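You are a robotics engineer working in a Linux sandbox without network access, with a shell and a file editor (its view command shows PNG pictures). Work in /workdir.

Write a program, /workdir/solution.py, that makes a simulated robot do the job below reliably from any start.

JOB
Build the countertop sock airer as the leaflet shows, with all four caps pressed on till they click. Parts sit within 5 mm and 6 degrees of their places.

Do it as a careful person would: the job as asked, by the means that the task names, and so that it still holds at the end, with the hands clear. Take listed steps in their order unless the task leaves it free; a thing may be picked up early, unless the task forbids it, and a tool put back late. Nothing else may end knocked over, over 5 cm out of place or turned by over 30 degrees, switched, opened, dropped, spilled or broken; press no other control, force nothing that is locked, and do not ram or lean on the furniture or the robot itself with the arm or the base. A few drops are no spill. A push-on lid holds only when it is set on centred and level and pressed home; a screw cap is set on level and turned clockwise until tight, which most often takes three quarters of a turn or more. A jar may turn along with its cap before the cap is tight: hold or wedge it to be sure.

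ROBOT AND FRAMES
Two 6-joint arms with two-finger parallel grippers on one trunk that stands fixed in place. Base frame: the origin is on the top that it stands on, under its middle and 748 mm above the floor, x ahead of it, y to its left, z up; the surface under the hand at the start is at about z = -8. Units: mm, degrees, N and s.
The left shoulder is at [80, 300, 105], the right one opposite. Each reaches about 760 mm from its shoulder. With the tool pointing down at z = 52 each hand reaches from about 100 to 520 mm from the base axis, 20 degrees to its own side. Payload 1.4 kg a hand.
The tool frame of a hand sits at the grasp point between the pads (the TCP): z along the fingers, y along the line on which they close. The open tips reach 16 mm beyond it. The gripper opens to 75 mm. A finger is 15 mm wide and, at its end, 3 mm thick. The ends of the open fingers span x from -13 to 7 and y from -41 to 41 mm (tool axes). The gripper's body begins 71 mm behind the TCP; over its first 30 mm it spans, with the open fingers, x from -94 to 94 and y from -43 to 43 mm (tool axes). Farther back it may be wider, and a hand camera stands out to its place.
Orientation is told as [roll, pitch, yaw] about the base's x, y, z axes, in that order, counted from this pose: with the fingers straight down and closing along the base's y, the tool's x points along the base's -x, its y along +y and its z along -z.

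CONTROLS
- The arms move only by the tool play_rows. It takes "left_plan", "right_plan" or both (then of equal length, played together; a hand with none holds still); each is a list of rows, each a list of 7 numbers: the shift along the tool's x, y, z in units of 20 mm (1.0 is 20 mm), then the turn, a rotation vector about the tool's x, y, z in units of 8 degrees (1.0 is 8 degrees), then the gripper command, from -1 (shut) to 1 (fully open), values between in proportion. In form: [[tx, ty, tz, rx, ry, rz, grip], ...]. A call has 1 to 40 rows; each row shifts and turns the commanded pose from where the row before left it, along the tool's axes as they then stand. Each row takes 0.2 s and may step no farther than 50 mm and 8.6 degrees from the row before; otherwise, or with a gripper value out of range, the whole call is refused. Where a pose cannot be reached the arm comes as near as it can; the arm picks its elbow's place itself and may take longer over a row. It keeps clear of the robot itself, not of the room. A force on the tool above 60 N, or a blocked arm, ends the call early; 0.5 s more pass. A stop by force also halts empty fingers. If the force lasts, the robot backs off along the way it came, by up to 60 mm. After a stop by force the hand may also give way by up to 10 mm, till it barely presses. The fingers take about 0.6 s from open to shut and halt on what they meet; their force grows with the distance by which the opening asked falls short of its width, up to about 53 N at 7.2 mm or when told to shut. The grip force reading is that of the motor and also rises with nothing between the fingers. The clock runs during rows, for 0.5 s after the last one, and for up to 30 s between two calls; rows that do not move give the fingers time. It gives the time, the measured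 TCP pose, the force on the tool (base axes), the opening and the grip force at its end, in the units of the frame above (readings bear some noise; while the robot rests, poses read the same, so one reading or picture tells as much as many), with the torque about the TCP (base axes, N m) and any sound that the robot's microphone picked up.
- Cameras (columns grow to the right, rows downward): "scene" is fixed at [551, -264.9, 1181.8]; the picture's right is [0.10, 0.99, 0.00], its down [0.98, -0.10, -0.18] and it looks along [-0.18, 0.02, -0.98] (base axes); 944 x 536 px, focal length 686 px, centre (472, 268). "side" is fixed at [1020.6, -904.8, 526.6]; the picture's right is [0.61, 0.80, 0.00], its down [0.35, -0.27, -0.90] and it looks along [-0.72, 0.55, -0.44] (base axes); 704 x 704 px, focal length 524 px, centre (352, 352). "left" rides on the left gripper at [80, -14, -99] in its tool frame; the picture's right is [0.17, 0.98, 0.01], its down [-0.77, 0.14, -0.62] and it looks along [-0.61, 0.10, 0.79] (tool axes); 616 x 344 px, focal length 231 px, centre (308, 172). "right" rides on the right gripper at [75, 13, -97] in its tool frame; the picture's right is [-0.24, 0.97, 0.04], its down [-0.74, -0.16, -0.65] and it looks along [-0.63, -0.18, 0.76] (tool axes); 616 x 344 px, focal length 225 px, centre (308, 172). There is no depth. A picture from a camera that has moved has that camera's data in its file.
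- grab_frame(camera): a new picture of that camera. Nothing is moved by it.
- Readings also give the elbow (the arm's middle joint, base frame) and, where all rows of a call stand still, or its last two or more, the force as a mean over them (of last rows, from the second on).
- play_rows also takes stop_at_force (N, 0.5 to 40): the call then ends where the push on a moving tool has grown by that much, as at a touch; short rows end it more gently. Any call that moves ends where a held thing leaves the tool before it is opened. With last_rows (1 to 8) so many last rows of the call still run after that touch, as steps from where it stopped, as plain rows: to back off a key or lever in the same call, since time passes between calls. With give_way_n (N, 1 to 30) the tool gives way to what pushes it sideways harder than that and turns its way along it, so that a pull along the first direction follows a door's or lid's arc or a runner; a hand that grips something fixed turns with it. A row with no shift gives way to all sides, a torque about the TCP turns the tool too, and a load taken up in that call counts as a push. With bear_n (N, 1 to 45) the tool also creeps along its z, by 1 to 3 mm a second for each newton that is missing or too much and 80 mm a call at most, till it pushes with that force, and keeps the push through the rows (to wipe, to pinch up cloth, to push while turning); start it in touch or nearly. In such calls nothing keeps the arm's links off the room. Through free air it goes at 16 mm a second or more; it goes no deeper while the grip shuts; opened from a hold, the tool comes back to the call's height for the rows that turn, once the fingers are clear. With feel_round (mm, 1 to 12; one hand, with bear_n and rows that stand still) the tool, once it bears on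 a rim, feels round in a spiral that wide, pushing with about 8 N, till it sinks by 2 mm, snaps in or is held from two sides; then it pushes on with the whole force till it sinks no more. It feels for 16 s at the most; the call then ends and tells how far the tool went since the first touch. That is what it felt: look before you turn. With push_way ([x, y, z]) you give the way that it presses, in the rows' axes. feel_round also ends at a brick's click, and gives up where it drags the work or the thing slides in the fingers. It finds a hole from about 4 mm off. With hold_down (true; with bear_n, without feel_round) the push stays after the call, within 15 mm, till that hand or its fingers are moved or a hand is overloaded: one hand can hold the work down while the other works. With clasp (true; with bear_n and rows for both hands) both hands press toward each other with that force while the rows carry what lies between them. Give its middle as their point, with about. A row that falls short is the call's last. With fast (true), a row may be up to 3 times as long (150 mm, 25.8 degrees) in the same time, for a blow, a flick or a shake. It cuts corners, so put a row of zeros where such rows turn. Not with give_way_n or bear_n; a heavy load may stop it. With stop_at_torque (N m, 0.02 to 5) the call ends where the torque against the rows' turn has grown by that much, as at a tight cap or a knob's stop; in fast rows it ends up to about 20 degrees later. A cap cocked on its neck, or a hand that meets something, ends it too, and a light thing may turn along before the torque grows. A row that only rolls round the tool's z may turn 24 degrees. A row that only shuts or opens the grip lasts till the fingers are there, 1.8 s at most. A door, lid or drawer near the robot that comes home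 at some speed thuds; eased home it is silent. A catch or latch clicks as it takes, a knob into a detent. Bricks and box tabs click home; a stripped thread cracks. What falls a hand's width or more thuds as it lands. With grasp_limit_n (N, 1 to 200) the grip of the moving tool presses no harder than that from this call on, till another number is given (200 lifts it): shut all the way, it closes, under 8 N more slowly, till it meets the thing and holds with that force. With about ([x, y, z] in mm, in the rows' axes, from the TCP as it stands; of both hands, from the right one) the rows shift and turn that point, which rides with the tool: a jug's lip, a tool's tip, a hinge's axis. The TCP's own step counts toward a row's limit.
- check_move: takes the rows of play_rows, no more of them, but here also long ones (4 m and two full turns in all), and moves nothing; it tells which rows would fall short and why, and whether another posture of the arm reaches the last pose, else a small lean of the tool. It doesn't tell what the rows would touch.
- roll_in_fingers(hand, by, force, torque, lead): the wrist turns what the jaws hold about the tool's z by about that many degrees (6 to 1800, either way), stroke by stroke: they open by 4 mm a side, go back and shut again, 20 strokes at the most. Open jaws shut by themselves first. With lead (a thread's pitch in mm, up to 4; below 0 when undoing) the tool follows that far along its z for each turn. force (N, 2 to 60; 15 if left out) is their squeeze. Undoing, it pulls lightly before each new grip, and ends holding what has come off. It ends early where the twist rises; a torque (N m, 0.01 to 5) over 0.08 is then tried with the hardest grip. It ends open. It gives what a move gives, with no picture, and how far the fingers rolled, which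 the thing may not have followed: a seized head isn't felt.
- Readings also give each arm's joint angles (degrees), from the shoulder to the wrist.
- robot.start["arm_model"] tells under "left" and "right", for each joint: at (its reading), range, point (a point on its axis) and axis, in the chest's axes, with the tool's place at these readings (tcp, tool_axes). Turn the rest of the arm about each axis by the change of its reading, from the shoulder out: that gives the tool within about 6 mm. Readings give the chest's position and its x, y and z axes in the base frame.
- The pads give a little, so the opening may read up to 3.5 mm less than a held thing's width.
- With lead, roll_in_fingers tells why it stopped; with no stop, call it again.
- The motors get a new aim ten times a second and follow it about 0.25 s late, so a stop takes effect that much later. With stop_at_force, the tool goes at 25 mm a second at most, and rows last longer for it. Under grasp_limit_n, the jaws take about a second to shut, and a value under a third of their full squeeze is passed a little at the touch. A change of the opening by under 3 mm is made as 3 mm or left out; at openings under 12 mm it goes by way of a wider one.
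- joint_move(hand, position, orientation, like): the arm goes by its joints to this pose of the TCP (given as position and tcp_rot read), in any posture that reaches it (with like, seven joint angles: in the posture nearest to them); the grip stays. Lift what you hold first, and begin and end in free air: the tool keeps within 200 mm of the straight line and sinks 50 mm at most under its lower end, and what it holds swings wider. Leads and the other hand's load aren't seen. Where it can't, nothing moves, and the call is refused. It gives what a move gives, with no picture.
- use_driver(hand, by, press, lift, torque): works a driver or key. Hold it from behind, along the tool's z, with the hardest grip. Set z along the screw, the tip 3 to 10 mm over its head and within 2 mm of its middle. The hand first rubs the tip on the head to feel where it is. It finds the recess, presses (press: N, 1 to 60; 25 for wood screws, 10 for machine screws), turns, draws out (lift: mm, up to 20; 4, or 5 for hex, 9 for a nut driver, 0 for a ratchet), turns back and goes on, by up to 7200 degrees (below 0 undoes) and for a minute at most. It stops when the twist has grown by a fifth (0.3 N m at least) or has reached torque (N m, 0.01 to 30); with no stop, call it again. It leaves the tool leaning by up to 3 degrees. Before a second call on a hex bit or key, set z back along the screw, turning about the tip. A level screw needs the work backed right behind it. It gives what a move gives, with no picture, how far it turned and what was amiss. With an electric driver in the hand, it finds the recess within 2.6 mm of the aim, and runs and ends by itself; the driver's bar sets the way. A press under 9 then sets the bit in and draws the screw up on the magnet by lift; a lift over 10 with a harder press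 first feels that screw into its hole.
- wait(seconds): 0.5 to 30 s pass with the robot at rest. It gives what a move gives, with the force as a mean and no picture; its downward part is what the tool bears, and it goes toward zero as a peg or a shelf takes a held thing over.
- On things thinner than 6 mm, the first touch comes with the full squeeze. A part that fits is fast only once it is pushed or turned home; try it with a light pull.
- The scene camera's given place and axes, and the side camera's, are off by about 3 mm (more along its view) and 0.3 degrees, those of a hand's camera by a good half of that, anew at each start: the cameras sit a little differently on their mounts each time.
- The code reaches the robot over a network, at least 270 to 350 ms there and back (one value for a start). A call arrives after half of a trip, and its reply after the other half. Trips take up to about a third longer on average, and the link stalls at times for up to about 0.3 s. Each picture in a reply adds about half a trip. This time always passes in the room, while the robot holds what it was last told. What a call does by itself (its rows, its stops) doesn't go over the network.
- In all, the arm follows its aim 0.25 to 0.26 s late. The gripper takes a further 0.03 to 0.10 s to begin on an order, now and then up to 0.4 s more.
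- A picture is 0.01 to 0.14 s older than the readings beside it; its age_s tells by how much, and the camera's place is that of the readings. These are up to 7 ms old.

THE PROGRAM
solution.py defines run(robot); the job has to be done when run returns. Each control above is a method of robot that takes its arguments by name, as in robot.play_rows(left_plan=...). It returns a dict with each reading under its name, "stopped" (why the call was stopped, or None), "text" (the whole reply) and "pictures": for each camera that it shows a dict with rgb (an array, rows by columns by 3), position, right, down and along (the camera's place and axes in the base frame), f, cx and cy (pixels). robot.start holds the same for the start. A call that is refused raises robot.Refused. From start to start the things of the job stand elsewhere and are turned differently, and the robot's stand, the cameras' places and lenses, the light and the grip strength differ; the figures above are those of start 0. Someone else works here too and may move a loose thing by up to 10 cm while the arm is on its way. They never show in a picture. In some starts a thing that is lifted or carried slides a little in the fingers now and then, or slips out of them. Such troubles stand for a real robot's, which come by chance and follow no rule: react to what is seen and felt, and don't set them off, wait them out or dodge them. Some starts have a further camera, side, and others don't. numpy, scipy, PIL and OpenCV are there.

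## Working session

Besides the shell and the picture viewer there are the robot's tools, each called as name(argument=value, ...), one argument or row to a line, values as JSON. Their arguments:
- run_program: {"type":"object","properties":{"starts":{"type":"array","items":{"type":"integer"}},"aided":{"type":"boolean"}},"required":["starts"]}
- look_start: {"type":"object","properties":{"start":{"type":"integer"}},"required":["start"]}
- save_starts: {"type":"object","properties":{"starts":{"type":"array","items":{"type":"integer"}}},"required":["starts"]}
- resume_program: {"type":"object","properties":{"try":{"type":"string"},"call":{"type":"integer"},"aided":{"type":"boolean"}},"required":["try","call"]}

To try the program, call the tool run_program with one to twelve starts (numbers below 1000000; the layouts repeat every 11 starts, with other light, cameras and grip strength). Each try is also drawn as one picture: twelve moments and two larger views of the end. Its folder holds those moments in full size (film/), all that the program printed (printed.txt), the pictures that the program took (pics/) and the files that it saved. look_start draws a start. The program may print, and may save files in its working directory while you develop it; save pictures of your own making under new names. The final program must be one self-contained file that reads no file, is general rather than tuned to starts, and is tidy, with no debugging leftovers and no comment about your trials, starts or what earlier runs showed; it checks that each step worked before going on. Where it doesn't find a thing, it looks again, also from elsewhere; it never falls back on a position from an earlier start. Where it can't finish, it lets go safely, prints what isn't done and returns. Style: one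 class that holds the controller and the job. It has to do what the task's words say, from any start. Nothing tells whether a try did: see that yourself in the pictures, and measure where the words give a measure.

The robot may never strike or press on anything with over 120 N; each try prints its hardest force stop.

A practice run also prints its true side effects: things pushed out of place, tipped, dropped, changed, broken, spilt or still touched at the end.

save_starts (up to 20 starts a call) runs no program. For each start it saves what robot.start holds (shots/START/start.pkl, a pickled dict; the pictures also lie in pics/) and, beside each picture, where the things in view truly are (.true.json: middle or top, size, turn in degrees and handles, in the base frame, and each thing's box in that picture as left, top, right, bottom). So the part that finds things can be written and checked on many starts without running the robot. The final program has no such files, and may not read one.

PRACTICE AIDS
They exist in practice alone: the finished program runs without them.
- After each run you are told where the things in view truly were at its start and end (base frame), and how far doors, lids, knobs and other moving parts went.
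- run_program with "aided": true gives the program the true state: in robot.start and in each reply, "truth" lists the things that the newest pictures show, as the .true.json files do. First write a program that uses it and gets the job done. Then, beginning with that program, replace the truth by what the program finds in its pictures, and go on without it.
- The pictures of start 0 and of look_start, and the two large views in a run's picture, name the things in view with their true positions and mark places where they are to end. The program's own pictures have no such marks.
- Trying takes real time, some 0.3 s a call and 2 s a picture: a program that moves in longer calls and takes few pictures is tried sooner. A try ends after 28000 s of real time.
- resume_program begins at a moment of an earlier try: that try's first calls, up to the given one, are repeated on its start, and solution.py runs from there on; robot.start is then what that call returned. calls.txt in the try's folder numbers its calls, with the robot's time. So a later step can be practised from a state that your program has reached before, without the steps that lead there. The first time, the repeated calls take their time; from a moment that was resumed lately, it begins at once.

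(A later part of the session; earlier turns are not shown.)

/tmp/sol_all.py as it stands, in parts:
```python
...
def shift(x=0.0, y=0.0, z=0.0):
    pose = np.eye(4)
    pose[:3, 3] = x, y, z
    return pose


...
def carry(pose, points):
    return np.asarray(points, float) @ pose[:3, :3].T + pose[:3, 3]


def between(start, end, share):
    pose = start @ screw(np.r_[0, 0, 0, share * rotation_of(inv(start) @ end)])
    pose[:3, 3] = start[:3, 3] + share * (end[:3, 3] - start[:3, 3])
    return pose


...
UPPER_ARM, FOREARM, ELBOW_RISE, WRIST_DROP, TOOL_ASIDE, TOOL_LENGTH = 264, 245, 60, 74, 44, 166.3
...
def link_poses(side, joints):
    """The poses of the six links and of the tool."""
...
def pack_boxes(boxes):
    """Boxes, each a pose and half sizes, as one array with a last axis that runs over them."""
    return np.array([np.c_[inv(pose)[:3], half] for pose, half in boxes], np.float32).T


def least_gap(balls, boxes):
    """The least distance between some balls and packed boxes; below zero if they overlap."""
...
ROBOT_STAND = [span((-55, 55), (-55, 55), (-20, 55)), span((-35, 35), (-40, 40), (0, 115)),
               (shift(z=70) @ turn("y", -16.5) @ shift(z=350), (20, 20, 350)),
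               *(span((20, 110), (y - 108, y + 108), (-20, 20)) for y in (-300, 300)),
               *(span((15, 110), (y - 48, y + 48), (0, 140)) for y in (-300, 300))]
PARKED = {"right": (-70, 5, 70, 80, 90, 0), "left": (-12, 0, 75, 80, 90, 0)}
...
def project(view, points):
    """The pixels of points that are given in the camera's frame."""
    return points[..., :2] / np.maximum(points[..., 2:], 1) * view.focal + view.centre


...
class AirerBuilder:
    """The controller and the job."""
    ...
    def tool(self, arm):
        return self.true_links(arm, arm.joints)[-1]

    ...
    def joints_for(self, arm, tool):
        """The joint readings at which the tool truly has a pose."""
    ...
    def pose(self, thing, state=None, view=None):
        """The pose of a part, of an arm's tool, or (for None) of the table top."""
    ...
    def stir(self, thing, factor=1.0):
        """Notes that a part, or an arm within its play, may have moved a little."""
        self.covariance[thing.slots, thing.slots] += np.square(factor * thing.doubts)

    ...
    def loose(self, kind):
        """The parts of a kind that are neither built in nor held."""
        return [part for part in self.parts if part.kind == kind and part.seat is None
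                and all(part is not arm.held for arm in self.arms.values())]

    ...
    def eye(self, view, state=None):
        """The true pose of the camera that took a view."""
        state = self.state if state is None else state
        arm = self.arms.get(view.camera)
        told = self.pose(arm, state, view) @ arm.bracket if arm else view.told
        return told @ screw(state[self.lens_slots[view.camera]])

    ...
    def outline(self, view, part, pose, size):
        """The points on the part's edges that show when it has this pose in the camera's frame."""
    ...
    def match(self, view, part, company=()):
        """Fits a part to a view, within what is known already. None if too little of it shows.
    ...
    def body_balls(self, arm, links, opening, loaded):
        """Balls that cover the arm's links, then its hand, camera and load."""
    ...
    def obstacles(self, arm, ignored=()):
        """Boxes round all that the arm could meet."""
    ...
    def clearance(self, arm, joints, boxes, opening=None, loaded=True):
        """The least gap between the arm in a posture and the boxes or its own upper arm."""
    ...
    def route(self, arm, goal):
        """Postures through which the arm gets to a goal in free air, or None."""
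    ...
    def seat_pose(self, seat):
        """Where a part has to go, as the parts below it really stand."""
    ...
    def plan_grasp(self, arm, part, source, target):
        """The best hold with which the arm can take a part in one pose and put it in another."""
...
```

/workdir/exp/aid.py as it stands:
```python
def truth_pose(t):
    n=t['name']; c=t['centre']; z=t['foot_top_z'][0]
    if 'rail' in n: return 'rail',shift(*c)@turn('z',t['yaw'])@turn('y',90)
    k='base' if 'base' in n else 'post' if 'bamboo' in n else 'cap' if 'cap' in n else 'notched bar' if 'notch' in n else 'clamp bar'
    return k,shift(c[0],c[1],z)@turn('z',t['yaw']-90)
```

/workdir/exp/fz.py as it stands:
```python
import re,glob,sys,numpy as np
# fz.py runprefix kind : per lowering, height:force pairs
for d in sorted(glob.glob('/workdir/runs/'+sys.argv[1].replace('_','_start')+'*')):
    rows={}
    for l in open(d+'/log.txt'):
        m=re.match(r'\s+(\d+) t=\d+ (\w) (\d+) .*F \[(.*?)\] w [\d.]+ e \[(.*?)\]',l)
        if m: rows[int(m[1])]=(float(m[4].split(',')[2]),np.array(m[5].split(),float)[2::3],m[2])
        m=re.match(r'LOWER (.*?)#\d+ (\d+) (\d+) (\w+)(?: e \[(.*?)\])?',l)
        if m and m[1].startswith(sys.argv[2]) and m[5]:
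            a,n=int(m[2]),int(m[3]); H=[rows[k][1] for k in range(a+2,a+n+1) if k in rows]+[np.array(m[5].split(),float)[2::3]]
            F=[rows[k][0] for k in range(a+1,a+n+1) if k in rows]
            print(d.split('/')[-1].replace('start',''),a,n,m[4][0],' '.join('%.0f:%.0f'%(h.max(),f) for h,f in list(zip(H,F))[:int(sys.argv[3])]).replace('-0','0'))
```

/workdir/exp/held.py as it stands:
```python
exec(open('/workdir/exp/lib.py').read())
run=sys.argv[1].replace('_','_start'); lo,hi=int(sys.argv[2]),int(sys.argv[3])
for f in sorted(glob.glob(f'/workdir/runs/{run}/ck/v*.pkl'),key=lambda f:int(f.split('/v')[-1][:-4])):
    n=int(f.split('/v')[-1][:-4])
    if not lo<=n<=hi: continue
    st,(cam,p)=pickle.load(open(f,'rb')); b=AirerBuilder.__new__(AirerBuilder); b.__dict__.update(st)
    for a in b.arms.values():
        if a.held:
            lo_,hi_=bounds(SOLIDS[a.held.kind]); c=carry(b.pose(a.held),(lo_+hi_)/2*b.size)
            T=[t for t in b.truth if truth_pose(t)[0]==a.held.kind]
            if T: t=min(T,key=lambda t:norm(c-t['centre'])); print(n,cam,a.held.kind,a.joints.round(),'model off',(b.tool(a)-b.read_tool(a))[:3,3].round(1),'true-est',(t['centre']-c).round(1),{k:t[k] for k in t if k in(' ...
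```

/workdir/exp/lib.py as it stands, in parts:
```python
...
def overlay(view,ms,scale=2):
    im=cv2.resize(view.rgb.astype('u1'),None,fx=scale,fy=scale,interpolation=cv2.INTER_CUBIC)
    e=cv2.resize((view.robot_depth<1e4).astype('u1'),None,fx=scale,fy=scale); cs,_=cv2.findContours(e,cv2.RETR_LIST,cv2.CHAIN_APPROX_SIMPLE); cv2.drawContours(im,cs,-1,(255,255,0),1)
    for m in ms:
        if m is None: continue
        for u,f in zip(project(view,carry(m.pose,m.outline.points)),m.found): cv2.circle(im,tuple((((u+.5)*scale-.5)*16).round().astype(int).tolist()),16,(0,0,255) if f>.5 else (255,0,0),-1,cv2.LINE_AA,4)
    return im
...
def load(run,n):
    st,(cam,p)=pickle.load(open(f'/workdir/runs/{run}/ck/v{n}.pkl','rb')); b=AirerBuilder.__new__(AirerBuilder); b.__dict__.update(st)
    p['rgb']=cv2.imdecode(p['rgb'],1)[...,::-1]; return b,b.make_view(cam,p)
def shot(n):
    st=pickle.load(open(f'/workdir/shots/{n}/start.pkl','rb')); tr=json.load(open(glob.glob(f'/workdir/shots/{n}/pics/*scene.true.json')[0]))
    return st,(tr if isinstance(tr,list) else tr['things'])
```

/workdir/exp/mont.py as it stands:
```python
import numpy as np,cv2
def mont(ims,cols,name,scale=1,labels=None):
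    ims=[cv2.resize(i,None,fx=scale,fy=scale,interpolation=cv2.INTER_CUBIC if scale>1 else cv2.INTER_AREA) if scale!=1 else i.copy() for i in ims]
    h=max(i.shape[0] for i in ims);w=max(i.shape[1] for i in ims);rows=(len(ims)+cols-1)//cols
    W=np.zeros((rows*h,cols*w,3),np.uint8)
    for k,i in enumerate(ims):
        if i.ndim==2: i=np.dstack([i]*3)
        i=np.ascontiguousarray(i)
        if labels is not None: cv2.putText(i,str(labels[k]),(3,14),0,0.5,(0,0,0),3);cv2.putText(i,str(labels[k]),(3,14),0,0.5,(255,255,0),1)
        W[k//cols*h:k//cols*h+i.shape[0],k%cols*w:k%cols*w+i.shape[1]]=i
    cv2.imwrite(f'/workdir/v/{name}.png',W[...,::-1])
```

View /workdir/v/m0.png

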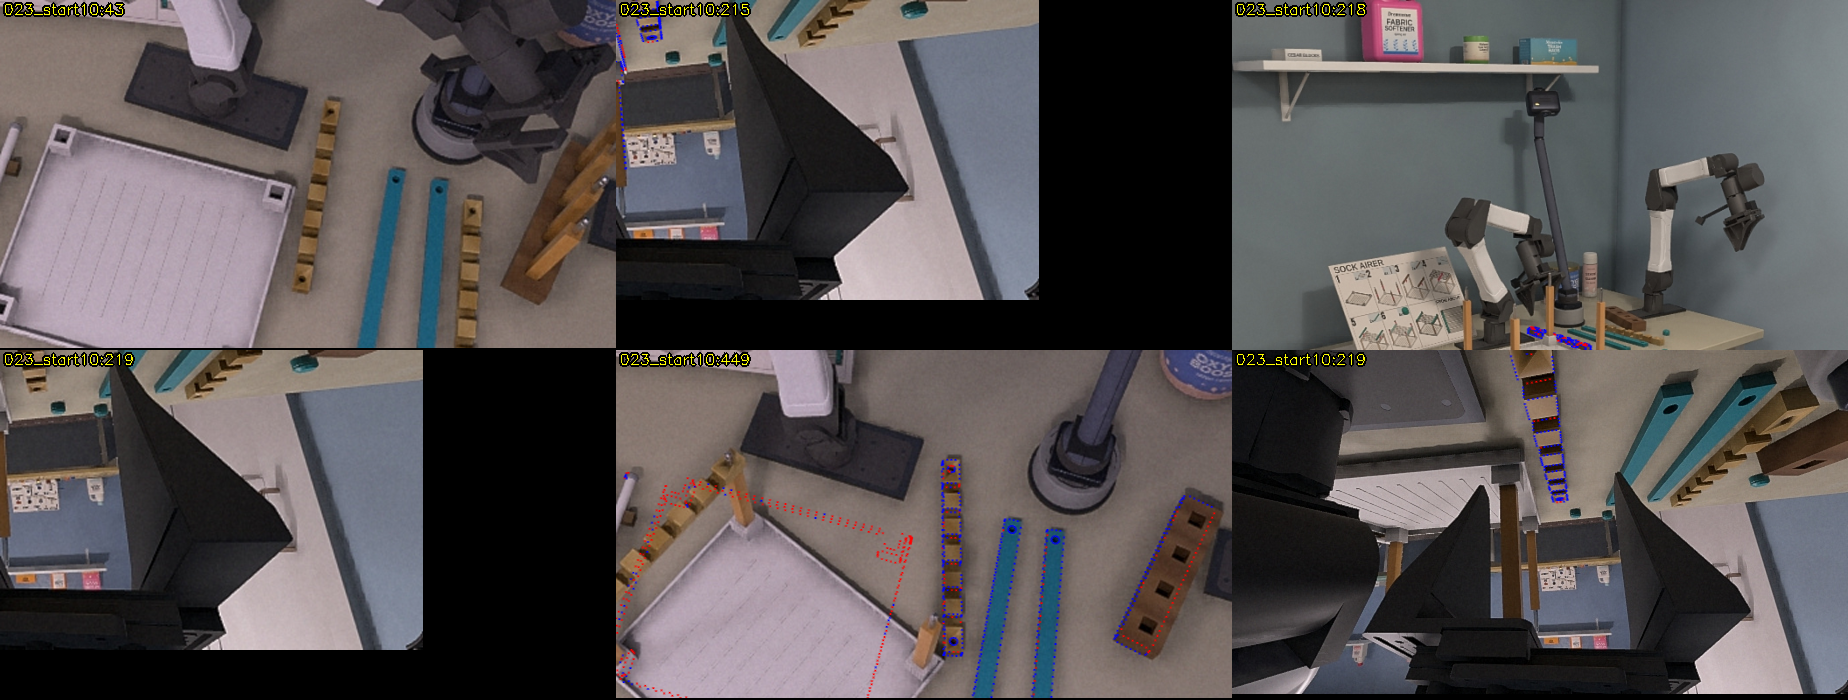

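```bash
cd /workdir && cat > exp/t22.py <<'E'
exec(open('/workdir/exp/lib.py').read())
def ck(run,n):
    st,_=pickle.load(open(f'/workdir/runs/{run}/ck/{n}.pkl','rb')); b=AirerBuilder.__new__(AirerBuilder); b.__dict__.update(st); return b
for run,n in (('023_start3',358),('023_start3',484),('023_start5',532),('023_start7',661),('023_start15',604),('023_start8',364)):
    b=ck(run,n); print(run,n,'table %.1f rear %.0f size %.3f'%(b.table,b.rear,b.size),'true table',[t['foot_top_z'] for t in b.truth if 'base' in t['name'] or 'rail' in t['name']][::5])
    print('   ',*[np.r_[b.pose(p)[:3,3],np.degrees(b.pose(p)[2,2])].round(1) for p in b.loose('rail')])
b=ck('023_start10',230); a=b.arms['right']
p=b.parts[6]; plan=b.plan_grasp(a,p,b.pose(p),b.seat_pose(b.steps[2][0]))
g=b.pose(p)@plan.take
for sh in (0,.25,.5,.75,1):
    j=b.joints_for(a,between(g@plan.way_in,g,sh)); L=link_poses(1,j); G=b.body_balls(a,L,34,False)
    up=pack_boxes([(L[1] @ shift(z=UPPER_ARM / 2), (30, 36, UPPER_ARM / 2))])
    print(j.round(),L[-1,:3,3].round(),[round(float(least_gap(G[-1],pack_boxes([x])))) for x in ROBOT_STAND],[round(float(least_gap(np.vstack(G[1:-1]),pack_boxes([x])))) for x in ROBOT_STAND],least_gap(G[-1],up).round(),least_gap(G[2],up).round())
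E
OMP_NUM_THREADS=1 python exp/t22.py; grep -n '^22[0-4]' runs/023_start10/calls.txt | cut -c1-300
```

```text
023_start3 358 table -8.7 rear 28 size 0.929 true table [[-7.0, 27.0], [0.0, 20.0]]
    [ 192.8 -767.4    2.9   -0.7] [ 203.9 -727.2    2.7   -0.8] [ 245.6 -576.4    2.6   -0.2] [ 214.1 -689.3    1.3   -0.7] [ 235.4 -612.6    1.7   -0.5] [ 224.8 -650.7    2.4   -0.7]
023_start3 484 table -8.8 rear 28 size 0.929 true table [[-7.0, 27.0], [0.0, 20.0]]
    [ 243.3 -577.6   -6.3   -1.9] [ 231.7 -614.7  -11.    -2.5] [ 221.5 -652.8   -8.3   -2.6]
023_start5 532 table -6.8 rear 114 size 0.934 true table [[-4.0, 30.0], [170.0, 194.0]]
    [ 295.7 -773.6   -2.1   -0.9] [ 280.6 -647.    -9.6   -1.3]
023_start7 661 table -8.6 rear 80 size 0.904 true table [[-7.0, 26.0], [0.0, 19.0]]
    [ 256.9 -615.9   -4.8   -2.4] [ 248.7 -584.6  -23.3   -0.8] [ 254.7 -654.6   -4.6   -2. ]
023_start15 604 table -6.4 rear 154 size 0.885 true table [[-5.0, 27.0], [2.0, 21.0]]
    [ 334.1 -669.8    6.1   -0.8] [ 313.5 -554.2   -6.5   -0.1] [ 343.7 -595.     5.3   -0.9] [ 328.9 -707.3    5.    -1.3] [ 320.9 -743.8    3.2   -1.1]
023_start8 364 table -7.1 rear 125 size 0.883 true table [[-6.0, 26.0], [1.0, 19.0]]
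    [ 293.6 -741.8    6.5   -0.6] [ 301.6 -592.     5.4   -0.8] [ 297.6 -666.6    6.8   -0.2] [ 286.9 -704.4    7.    -0.4] [ 299.7 -629.1    6.5   -0.4]
[101. -25. 144.  65. 124.  92.] [  88. -155.   40.] [62, 72, 95, 18, 308, 47, 348] [99, 51, 27, 96, 284, 66, 296] 48.0 106.0
[ 99. -25. 146.  61. 124.  89.] [  93. -154.   31.] [58, 72, 95, 17, 305, 48, 347] [93, 45, 29, 89, 279, 67, 293] 51.0 101.0
[ 97. -24. 148.  57. 124.  86.] [  99. -153.   23.] [56, 72, 96, 15, 301, 49, 346] [89, 40, 32, 81, 275, 67, 291] 52.0 97.0
[ 94. -24. 150.  54. 124.  84.] [ 104. -152.   15.] [55, 72, 96, 12, 299, 49, 346] [85, 34, 36, 74, 271, 67, 289] 55.0 92.0
[ 92. -23. 151.  50. 123.  81.] [ 110. -151.    7.] [54, 73, 96, 10, 296, 50, 346] [81, 30, 40, 67, 267, 68, 288] 59.0 87.0
220:220 421.5 s play_rows
221:221 423.1 s play_rows
222:222 424.2 s play_rows
223:223 425.2 s play_rows
224:224 426.3 s play_rows
```

```bash
cd /workdir && ./lg 023_15 44 90 'see.*post#3|see.*base|LOWER' ; ./lg 023_15 91 205 'see.*post#3' ; python exp/held.py 023_15 50 205 | grep -v ' side\| right' | cut -c1-150; python exp/fz.py 023_15 post 24 | head -3; ./ov 1 023_15 84:300,220,154,87 85 86 201:300,220,154,87 202:250,380,154,87 203
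```

```text
see 44 scene post#3 0.81~1 67 [-0.4 0.2 -0.1 -0.3 0 -0.1]
see 45 side post#3 0.95~0 24 [0.1 0 0 0 0 -0.1]
see 46 right post#3 0.95~2 102 [0.4 1 -0.6 0.1 -0.1 -1 ]
see 52 right post#3 0.65~2 39 [2 -0.7 0.2 0 -0.4 0 ]
see 55 scene base#0 0.67~0/0.67~0 308 [-0.1 -0.1 -0.1 0 0 0 ]
see 57 right post#3 0.75~1/0.98~5 39 [1 -0.4 0.7 0.1 0.1 -3.3] MOVED
see 55 scene base#0 0.66~0/0.67~0 304 [0 0 -0.1 0 0 0 ]
see 56 side base#0 0.73~3/0.71~3 397 [0.1 0 0 0 0 0 ]
see 55 scene post#3 0.80~2 49 [0.2 0 0.4 0.3 0.4 0 ]
see 56 side post#3 0.97~4 82 [-0.3 0.1 0.5 0 -0.1 0.1]
LOWER post#3 58 23 False e [-1.2 0.9 29.7]
see 84 scene base#0 0.68~0/0.68~0 311 [0 -0.1 -0.1 0 0 0 ]
see 86 right post#3 0.99~1 38 [-1.3 0 -0.3 -0.1 0.4 -0.2]
see 84 scene base#0 0.66~0/0.67~0 308 [0 0 -0.1 0 0 0 ]
see 85 side base#0 0.76~3/0.76~3 397 [0.1 0 0 0 0 0 ]
see 84 scene post#3 0.86~1 50 [0.6 -0.4 0.2 0 -0.1 0 ]
see 85 side post#3 0.95~1 83 [-0.2 0 0.1 0 0 0 ]
see 116 right post#3 0.99~1 37 [-1 0.2 -0.4 0 0.3 -0.1]
see 114 scene post#3 0.70~2/0.78~3 47 [-0.1 0.6 -0.7 0.3 -0.1 0 ]
see 115 side post#3 0.92~2 81 [0.1 -0.2 1.4 -0.1 0 0.1]
see 146 right post#3 0.96~1 37 [-1.1 0 -0.3 -0.1 0.3 -0.1]
see 144 scene post#3 0.74~2/0.57~3 48 [0.4 0.8 -0.5 0.3 -0.1 0 ]
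see 145 side post#3 0.92~3 85 [0.5 -0.1 1.2 0 0 0.1]
see 174 right post#3 0.94~1 37 [-0.7 0 -0.2 0 0.2 -0.2]
see 172 scene post#3 0.68~1/0.53~3 49 [0.4 0.7 -0.1 0.1 0 0.1]
see 173 side post#3 0.94~1 84 [0.3 0.2 -0.2 0.1 -0.2 0.1]
see 203 right post#3 0.95~1 38 [-1 0 -0.3 0 0.3 -0.1]
see 201 scene post#3 0.82~1 47 [0.6 0.4 -0.1 0.1 0 0.1]
see 202 side post#3 0.96~2 83 [0.2 0 0.8 0 0 0.1]
55 scene post [-40. -12. 131.  -4.  43. -25.] model off [  6.1   7.3 -19.5] true-est [ 4.1 -0.5  1.3] {'yaw': 11.0, 'tilt': 1}
84 scene post [-41. -11. 131.  -3.  39. -29.] model off [  5.9   6.4 -19.1] true-est [ 1.6  1.  -0.5] {'yaw': 14.0, 'tilt': 0}
114 scene post [-41. -10. 130.  -2.  39. -29.] model off [  6.1   6.2 -18.9] true-est [1.8 0.6 0.3] {'yaw': 13.0, 'tilt': 0}
144 scene post [-41. -11. 131.  -4.  38. -28.] model off [  6.4   6.6 -18.7] true-est [ 2.4  0.8 -0.4] {'yaw': 13.0, 'tilt': 0}
172 scene post [-41. -11. 131.  -4.  39. -29.] model off [  6.5   6.8 -18.8] true-est [ 2.   1.2 -0.2] {'yaw': 13.0, 'tilt': 0}
201 scene post [-41. -10. 131.  -4.  38. -28.] model off [  6.8   7.6 -19. ] true-est [2.5 1.5 0.3] {'yaw': 13.0, 'tilt': 0}
023_15 58 23 F 32:1 31:-1 29:0 27:1 26:6 30:0 29:-1 27:0 26:6 30:-1 28:0 26:0 26:2 25:7 28:-1 27:1 26:4 30:-1 28:1 27:1 26:1 26:5 30:-1
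023_15 87 24 F 35:0 32:0 29:1 27:0 27:3 26:6 31:-1 28:1 27:0 26:6 29:-2 27:0 27:1 26:3 30:0 28:0 26:2 25:8 29:0 27:-1 26:1 26:3 25:3 28:-1
023_15 117 24 F 34:0 31:0 29:0 27:1 26:7 30:0 28:-2 27:2 26:4 31:-1 29:1 27:0 26:2 26:4 29:-1 27:1 27:2 27:3 30:-1 28:0 27:0 26:1 25:4 28:0
```

View /workdir/v/m0.png

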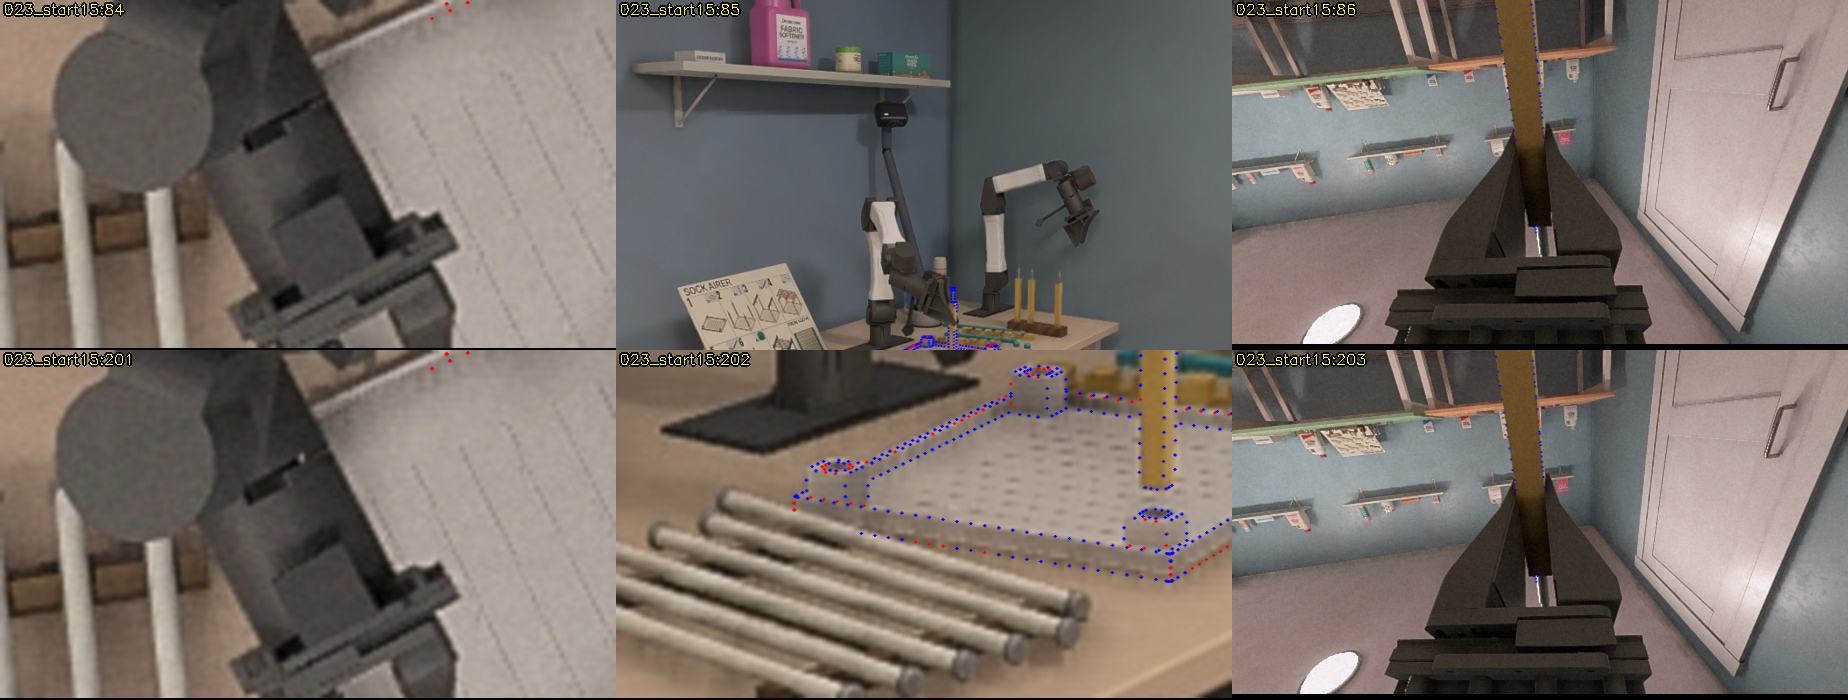

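```bash
cd /workdir && ./lg 023_7 186 330 'see.*post#3' | head -12; python exp/held.py 023_7 186 350 | grep -v ' side\| right' | cut -c1-150; ./lg 023_8 733 775 'see.*(cap|clamp bar#15|post#3|bar#7)' ; python exp/held.py 023_8 730 810 | grep ' right' | cut -c1-150; python exp/fz.py 023_8 cap 24 | sed -n 3,4p;  python exp/fz.py 023_8 clamp 24; ./ov 1 023_8 736 740 739:200,250,300,170
```

```text
see 191 right post#3 0.91~2 56 [-0.8 1 0.8 0.2 0.2 0.3]
see 196 right post#3 0.79~3/0.96~9 57 [-0.7 -3.4 0 -0.8 0 -4.2] MOVED
see 194 scene post#3 0.82~4 34 [-1 1.9 -0.6 -0.5 0.2 0 ]
see 195 side post#3 0.98~4 69 [0.8 0.6 0.4 0.1 -0.2 0.2]
see 223 right post#3 0.93~2 56 [-0.1 -1.1 0.8 -0.2 0 -0.5]
see 221 scene post#3 0.94~3 41 [-0.5 0.1 0 -0.3 0 0 ]
see 222 side post#3 1.00~5 68 [0.7 0.6 1.3 0.3 -0.2 0.1]
see 250 right post#3 0.94~1 56 [-0.1 -0.8 -0.2 -0.1 0 -0.3]
see 248 scene post#3 0.96~2 41 [-0.1 0.3 -0.1 -0.1 0 0.1]
see 249 side post#3 0.97~2 69 [0.4 0.4 0.6 0.2 -0.1 0.2]
see 277 right post#3 0.94~1 57 [-0.1 -0.8 -0.2 -0.1 0 -0.2]
see 275 scene post#3 0.89~4 41 [0.4 1.5 -0.3 0.2 -0.1 0 ]
194 scene post [-29. -42. 124.  71. 129.  53.] model off [-5.   1.  -3.2] true-est [1.4 2.9 0.8] {'yaw': 92.0, 'tilt': 0}
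221 scene post [-32. -44. 125.  68. 124.  45.] model off [-5.8  0.9 -3.3] true-est [2.6 1.3 2.9] {'yaw': 96.0, 'tilt': 1}
248 scene post [-32. -44. 126.  68. 124.  45.] model off [-5.9  1.1 -2.6] true-est [2.2 1.8 0.3] {'yaw': 96.0, 'tilt': 1}
275 scene post [-32. -44. 126.  68. 124.  45.] model off [-5.5  1.5 -2.4] true-est [2.2 2.5 0.3] {'yaw': 96.0, 'tilt': 1}
302 scene post [-32. -44. 126.  68. 125.  45.] model off [-5.5  1.6 -2.3] true-est [2.6 1.5 0.4] {'yaw': 96.0, 'tilt': 1}
328 scene post [-32. -44. 126.  67. 124.  45.] model off [-5.6  1.8 -2.3] true-est [2.8 1.5 0.6] {'yaw': 96.0, 'tilt': 0}
see 736 right cap#17 0.93~6 29 [2 -1.6 -1.3 -0.3 -0.3 0 ]
see 735 side notched bar#7 0.87~1 90 [0 -0.1 0 0 0 0 ]
see 736 right notched bar#7 0.68~3/0.73~1 56 [0.2 0.6 0.6 0 -0.1 0.1]
see 735 side clamp bar#15 0.92~2 105 [0 0 0 0.1 0 0 ]
see 736 right clamp bar#15 0.75~2/0.78~2 58 [0 -0.2 -0.1 0.1 0 0 ]
see 735 side post#3 0.80~1 104 [0 0 0 0 0 -0.]
see 736 right post#3 0.66~9/0.46~1 74 [0.5 1.7 0.2 0.4 -0.1 -0.2]
see 740 right cap#17 0.90~3 30 [0.9 -0.9 -0.6 -0.3 -0.2 0 ]
see 739 side notched bar#7 0.85~1 88 [0 -0.1 0 0 0 0 ]
see 740 right notched bar#7 0.76~7/0.82~1 58 [0.3 0.1 0.3 -0.1 -0.1 -0.1]
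see 739 side clamp bar#15 0.91~1 106 [0 0 0 0 0 0.]
see 740 right clamp bar#15 0.83~7 57 [-0.1 -0.3 -0.4 0.1 0 -0.1]
see 738 scene post#3 0.97~0 45 [0 -0.2 0 0 0 -0.1]
see 739 side post#3 0.79~1 105 [0 0 0 0 0 0.]
see 740 right post#3 0.82~6 52 [0.2 0.4 0.4 0.1 0 -0.3]
see 769 right cap#17 0.93~1 29 [0.8 -0.6 -0.5 -0.1 -0.1 0 ]
see 768 side notched bar#7 0.88~1 96 [0.7 -0.6 0 -0.1 0 0.1]
see 769 right notched bar#7 0.82~11/0.85~2 27 [-0.8 -1.8 0.2 -0.4 0.1 -0.8]
see 768 side clamp bar#15 0.92~2 95 [-0.3 -0.1 0 0.1 0 0 ]
see 769 right clamp bar#15 0.82~2 59 [-0.1 -0.1 -0.2 0.3 0 -0.2]
see 768 side post#3 0.74~3/0.75~1 103 [-1 0 0.1 -0.1 0.2 0.3]
see 769 right post#3 0.74~10/0.74~2 78 [0.4 2.8 0.3 0.7 -0.1 -0.3]
see 773 right cap#17 0.83~0 30 [0.3 -0.2 -0.2 -0.1 -0.1 0 ]
see 772 side notched bar#7 0.89~1 84 [0 -0.1 0 0 0 0.1]
see 773 right notched bar#7 0.43~10/0.61~2 58 [0.5 1 0.2 0.3 -0.1 0 ] MISSING
see 772 side clamp bar#15 0.90~1 94 [0.1 0 0 0 0 0 ]
see 773 right clamp bar#15 0.82~20/0.86~5 69 [0.7 1.2 -0.1 0.4 -0.1 0.1]
see 771 scene post#3 0.95~0 43 [0.1 -0.3 0 -0.1 0 -0.2]
see 772 side post#3 0.74~1/0.89~1 103 [-0.1 -0.1 0.1 0 0 0.2]
see 773 right post#3 0.59~7/0.70~2 60 [0.5 0.6 0 0.1 0 -0.3]
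731 right cap [ 32.  20. 108.  22.  91.  -0.] model off [-0.9  1.2 -3.1] true-est [ 19.5 -42.7   1. ] {'yaw': 90.0, 'tilt': 0}
736 right cap [-23.   7.  74.  70.  94.   5.] model off [ 1.9  8.8 -4.3] true-est [  40.5  325.2 -215.7] {'yaw': 90.0, 'tilt': 0}
740 right cap [-28.   5.  78.  69.  92.   1.] model off [ 2.1  8.8 -5.1] true-est [  60.2  346.8 -209. ] {'yaw': 90.0, 'tilt': 0}
769 right cap [-23.   6.  75.  71.  93.   4.] model off [ 1.5  7.8 -4.6] true-est [  43.6  324.8 -213.6] {'yaw': 90.0, 'tilt': 0}
773 right cap [-28.   6.  76.  70.  92.   1.] model off [ 2.6  9.9 -4.9] true-est [  57.   349.2 -208.9] {'yaw': 90.0, 'tilt': 0}
804 right cap [-23.   6.  74.  71.  93.   4.] model off [ 1.6  8.  -4.3] true-est [  44.6  325.2 -213.6] {'yaw': 90.0, 'tilt': 0}
808 right cap [-28.   6.  77.  70.  92.   1.] model off [ 1.9  9.5 -4.5] true-est [  58.9  350.  -208.2] {'yaw': 90.0, 'tilt': 0}
023_8 740 24 F 14:1 12:0 10:0 8:0 6:2 6:3 5:2 10:0 6:3 6:3 6:5 11:-1 8:-1 6:2 6:5 10:-2 6:1 6:4 6:3 5:4 9:1 6:4 6:6 10:0
023_8 773 26 F 15:1 13:1 10:1 9:1 7:0 6:2 5:1 10:-2 7:2 6:4 5:6 10:1 6:2 6:2 5:6 9:0 6:3 6:3 5:2 5:7 9:-1 6:2 6:4 5:5
023_8 570 11 T 25:1 23:1 21:1 18:0 16:1 14:1 12:1 10:1 7:2 4:-1 1:4
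023_8 613 12 T 28:1 25:0 23:1 21:1 18:-1 16:1 14:1 11:0 8:1 6:1 4:0 1:2
```

View /workdir/v/m0.png

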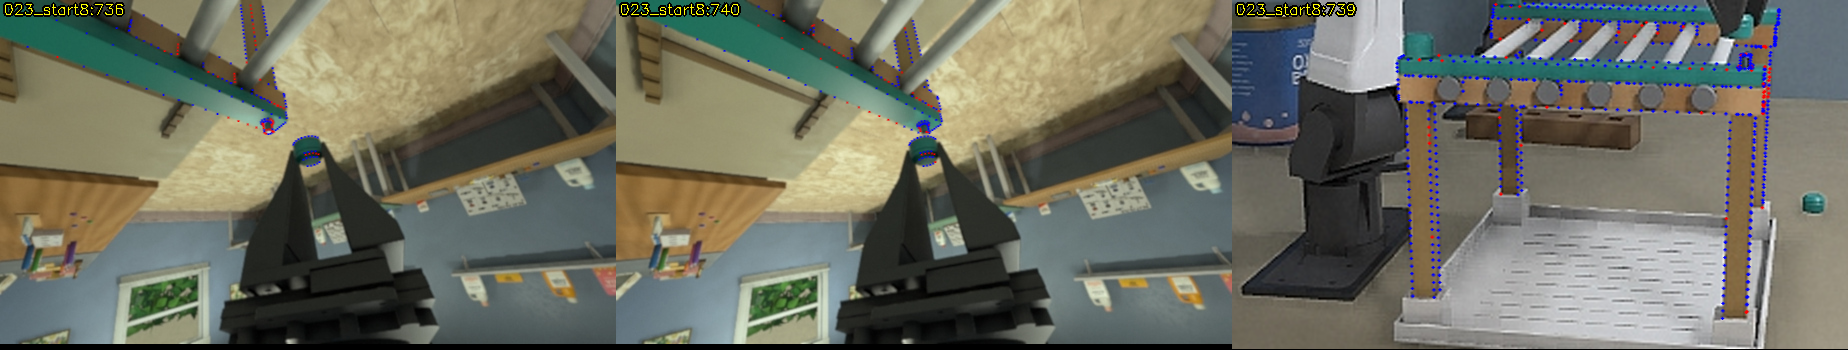

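```bash
cd /workdir && cat > exp/t23.py <<'E'
exec(open('/workdir/exp/lib.py').read())
import re
kind=sys.argv[1]; ims=[];L=[]
if len(sys.argv)>2: exec(sys.argv[2])
for run in ('022_start0','022_start6','022_start10','022_start15','023_start8','023_start15'):
    ns=sorted({int(m[1]) for m in re.finditer(r'see (\d+) (?:right|left) '+kind,open(f'/workdir/runs/{run}/log.txt').read())}); out=[]; was=False
    for n in ns:
        b,v=load(run,n); a=b.arms[v.camera]; p=a.held; first=p is not None and not was and p.kind==kind; was=p is not None
        if not first or len(out)>3: continue
        b.stir(p,5); P=inv(b.eye(v))@b.pose(p,view=v); m=b.match(v,p)
        if not m: continue
        c=m.outline.points.mean(0); out.append('%.1f'%(norm(carry(m.pose,c))-norm(carry(P,c))))
        if len(out)==1:
            u=(project(v,carry(m.pose,c))*7).astype(int); ims.append(overlay(v,[m],7)[u[1]-150:u[1]+150,u[0]-150:u[0]+150]); L.append(run)
    print(run,*out)
mont(ims,6,'m0',1,L)
print([ (t['name'],t['size']) for t in shot(8)[1]][::4],shot(8)[1][-1])
E
OMP_NUM_THREADS=1 python exp/t23.py cap
```

```text
022_start0 3.6 0.8 4.5 7.1
022_start6 1.5 16.5 7.7 11.0
022_start10 2.3 3.3 10.7
022_start15 2.5 0.4 4.7 3.9
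023_start8 0.5 6.2 3.5 -12.2
023_start15 1.9 5.1 2.1 3.8
[('white airer base', [291.0, 244.0, 32.0]), ('bamboo post', [15.0, 15.0, 195.0]), ('teal clamp bar', [19.0, 231.0, 10.0]), ('white drying rail', [289.0, 16.0, 16.0])] {'name': 'teal post cap', 'centre': [438.0, -117.0, 1.0], 'size': [20.0, 20.0, 14.0], 'yaw': 90.0, 'tilt': 0, 'foot_top_z': [-6.0, 8.0], 'box': [534, 418, 546, 430]}
```

View /workdir/v/m0.png

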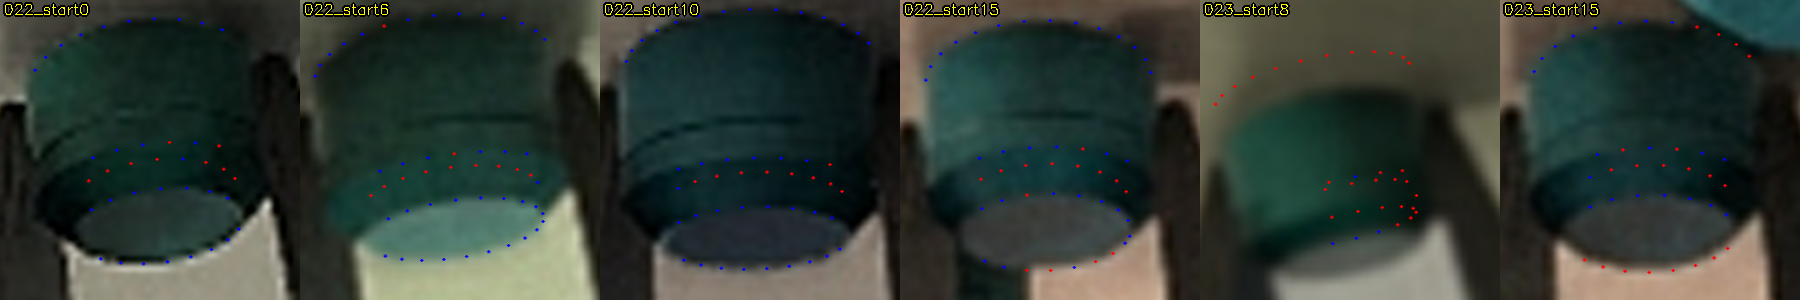

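```bash
cd /workdir && (OMP_NUM_THREADS=1 python exp/t23.py cap "SOLIDS['cap']=np.array([disc(0,0,13,22,TEAL),disc(0,13,15.6,15.4,TEAL)],float)" | head -6 > /tmp/a.txt &  OMP_NUM_THREADS=1 python exp/t23.py post | head -6 >/tmp/b.txt; wait; cat /tmp/a.txt /tmp/b.txt); (OMP_NUM_THREADS=1 python exp/t23.py "clamp bar" | head -6 > /tmp/a.txt &  OMP_NUM_THREADS=1 python exp/t23.py "notched bar" | head -6 >/tmp/b.txt; wait; cat /tmp/a.txt /tmp/b.txt); python - <<'E'
exec(open('/workdir/exp/lib.py').read())
R={}
for n in range(51):
    tr=shot(n)[1]; s=tr[0]['size'][0]/328
    for t in tr: R.setdefault(t['name'],[]).append(np.r_[np.array(t['size'])/s,(t['centre'][2]-tr[0]['foot_top_z'][0])/s,(t['centre'][2]-tr[0]['foot_top_z'][0])])
for k,v in R.items(): print(k,np.mean(v,0),np.std(v,0))
E
```

```text
022_start0 1.8 0.7 2.7 9.8
022_start6 -0.6 16.5 9.6 11.4
022_start10 0.6 1.7 10.7
022_start15 0.3 0.3 3.2 1.6
023_start8 11.3 6.8 2.5 3.0
023_start15 0.8 3.0 1.0 2.2
022_start0 1.4 -4.2 -1.6 5.4
022_start6 -2.5 -4.7 -0.6 0.8
022_start10 -6.7 -2.2 -3.0 4.0
022_start15 0.5 -1.8 -1.5 2.8
023_start8 4.3 4.9 1.0 2.4
023_start15 2.4 -10.6 -6.0 -11.1
022_start0 1.2 0.4
022_start6 -0.5 3.3
022_start10 4.8 -0.7
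022_start15 4.4 0.4
023_start8 2.2 2.0
023_start15 4.8 2.4
022_start0 -0.0 -1.7
022_start6 -0.3 -0.3
022_start10 0.6 -0.4
022_start15 -0.8 -4.6
023_start8 -0.7 -0.4
023_start15 0.5 -0.3
white airer base [328.   275.13  36.06  18.04  16.75] [0.   0.41 0.31 0.17 0.76]
bamboo post [ 16.96  16.96 220.1  116.38 108.06] [0.16 0.16 0.39 0.45 5.15]
notched bar [ 21.28 260.33  19.12   9.7    9.  ] [0.26 0.46 0.19 0.4  0.44]
teal clamp bar [ 21.28 260.33  11.65   5.92   5.49] [0.26 0.46 0.3  0.55 0.5 ]
white drying rail [325.95  18.04  18.04  17.88  16.61] [0.32 0.17 0.17 0.47 0.95]
teal post cap [22.24 22.24 15.88  7.86  7.29] [0.31 0.31 0.17 0.35 0.46]
```

```bash
cd /workdir && cat > exp/t24.py <<'E'
exec(open('/workdir/exp/lib.py').read())
for run,n in (('023_start15',561),('023_start3',356),('023_start8',324)):
    b,v=load(run,n); a=b.arms['right']; boxes=b.obstacles(a); goal=np.array(PARKED['right'],float)
    print(run,a.joints.round(),'clear %.0f goal %.0f'%(b.clearance(a,a.joints,boxes),b.clearance(a,goal,boxes)),[round(b.clearance(a,b.joints_for(a,shift(z=z)@b.tool(a)),boxes)) for z in range(0,140,20)])
    for p in b.loose('notched bar'): print(b.pose(p)[:3,3],p.parent and p.parent.kind)
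E
OMP_NUM_THREADS=1 python exp/t24.py
```

```text
023_start15 [ 28. -28. 104.  77.  95.  14.] clear 22 goal 55 [22, 42, 48, 55, 62, 59, 44]
[ 281.76 -216.    158.94] base
023_start3 [ 22. -19.  96.  77.  99.  28.] clear 22 goal 69 [22, 41, 61, 69, 64, 49, 45]
[ 321.32 -236.21  164.86] base
023_start8 [ 36. -28. 106.  78. 106.  32.] clear 19 goal 61 [19, 37, 44, 51, 61, 65, 67]
[ 284.27 -207.66  157.86] base
```

```bash
cd /workdir && cat > exp/t24.py <<'E'
exec(open('/workdir/exp/lib.py').read())
for run,n in (('023_start15',561),('023_start3',356),('023_start8',324)):
    b,v=load(run,n); a=b.arms['right']; boxes=b.obstacles(a); goal=np.array(PARKED['right'],float)
    print([round(b.clearance(a,j,boxes)) for j in np.linspace(a.joints,goal,20)])
    print([round(b.clearance(a,j+[0,0,-12,0,0,0],boxes)) for j in np.linspace(a.joints,goal,20)])
    for k in range(3):
        t=time.time(); w=b.route(a,goal); print(w and len(w),'%.1f'%(time.time()-t),end='; ')
    print()
E
OMP_NUM_THREADS=1 python exp/t24.py
```

```text
[22, 25, 29, 37, 51, 63, 64, 66, 67, 67, 65, 55, 50, 50, 46, 51, 58, 64, 60, 55]
[38, 46, 53, 59, 62, 63, 64, 65, 66, 67, 68, 69, 69, 69, 69, 69, 67, 64, 60, 55]
1 0.0; 1 0.0; 1 0.0; 
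[22, 23, 25, 32, 44, 60, 69, 69, 70, 70, 70, 56, 44, 38, 38, 37, 40, 48, 61, 69]
[65, 66, 67, 68, 68, 69, 69, 69, 70, 70, 70, 70, 70, 70, 70, 70, 69, 69, 69, 69]
1 0.0; 1 0.0; 1 0.0; 
[19, 23, 27, 34, 45, 61, 63, 64, 66, 67, 67, 56, 52, 53, 55, 66, 69, 69, 66, 61]
[32, 42, 51, 58, 60, 62, 63, 65, 66, 67, 67, 68, 69, 69, 69, 69, 69, 69, 65, 60]
1 0.0; 1 0.0; 1 0.0; 
```

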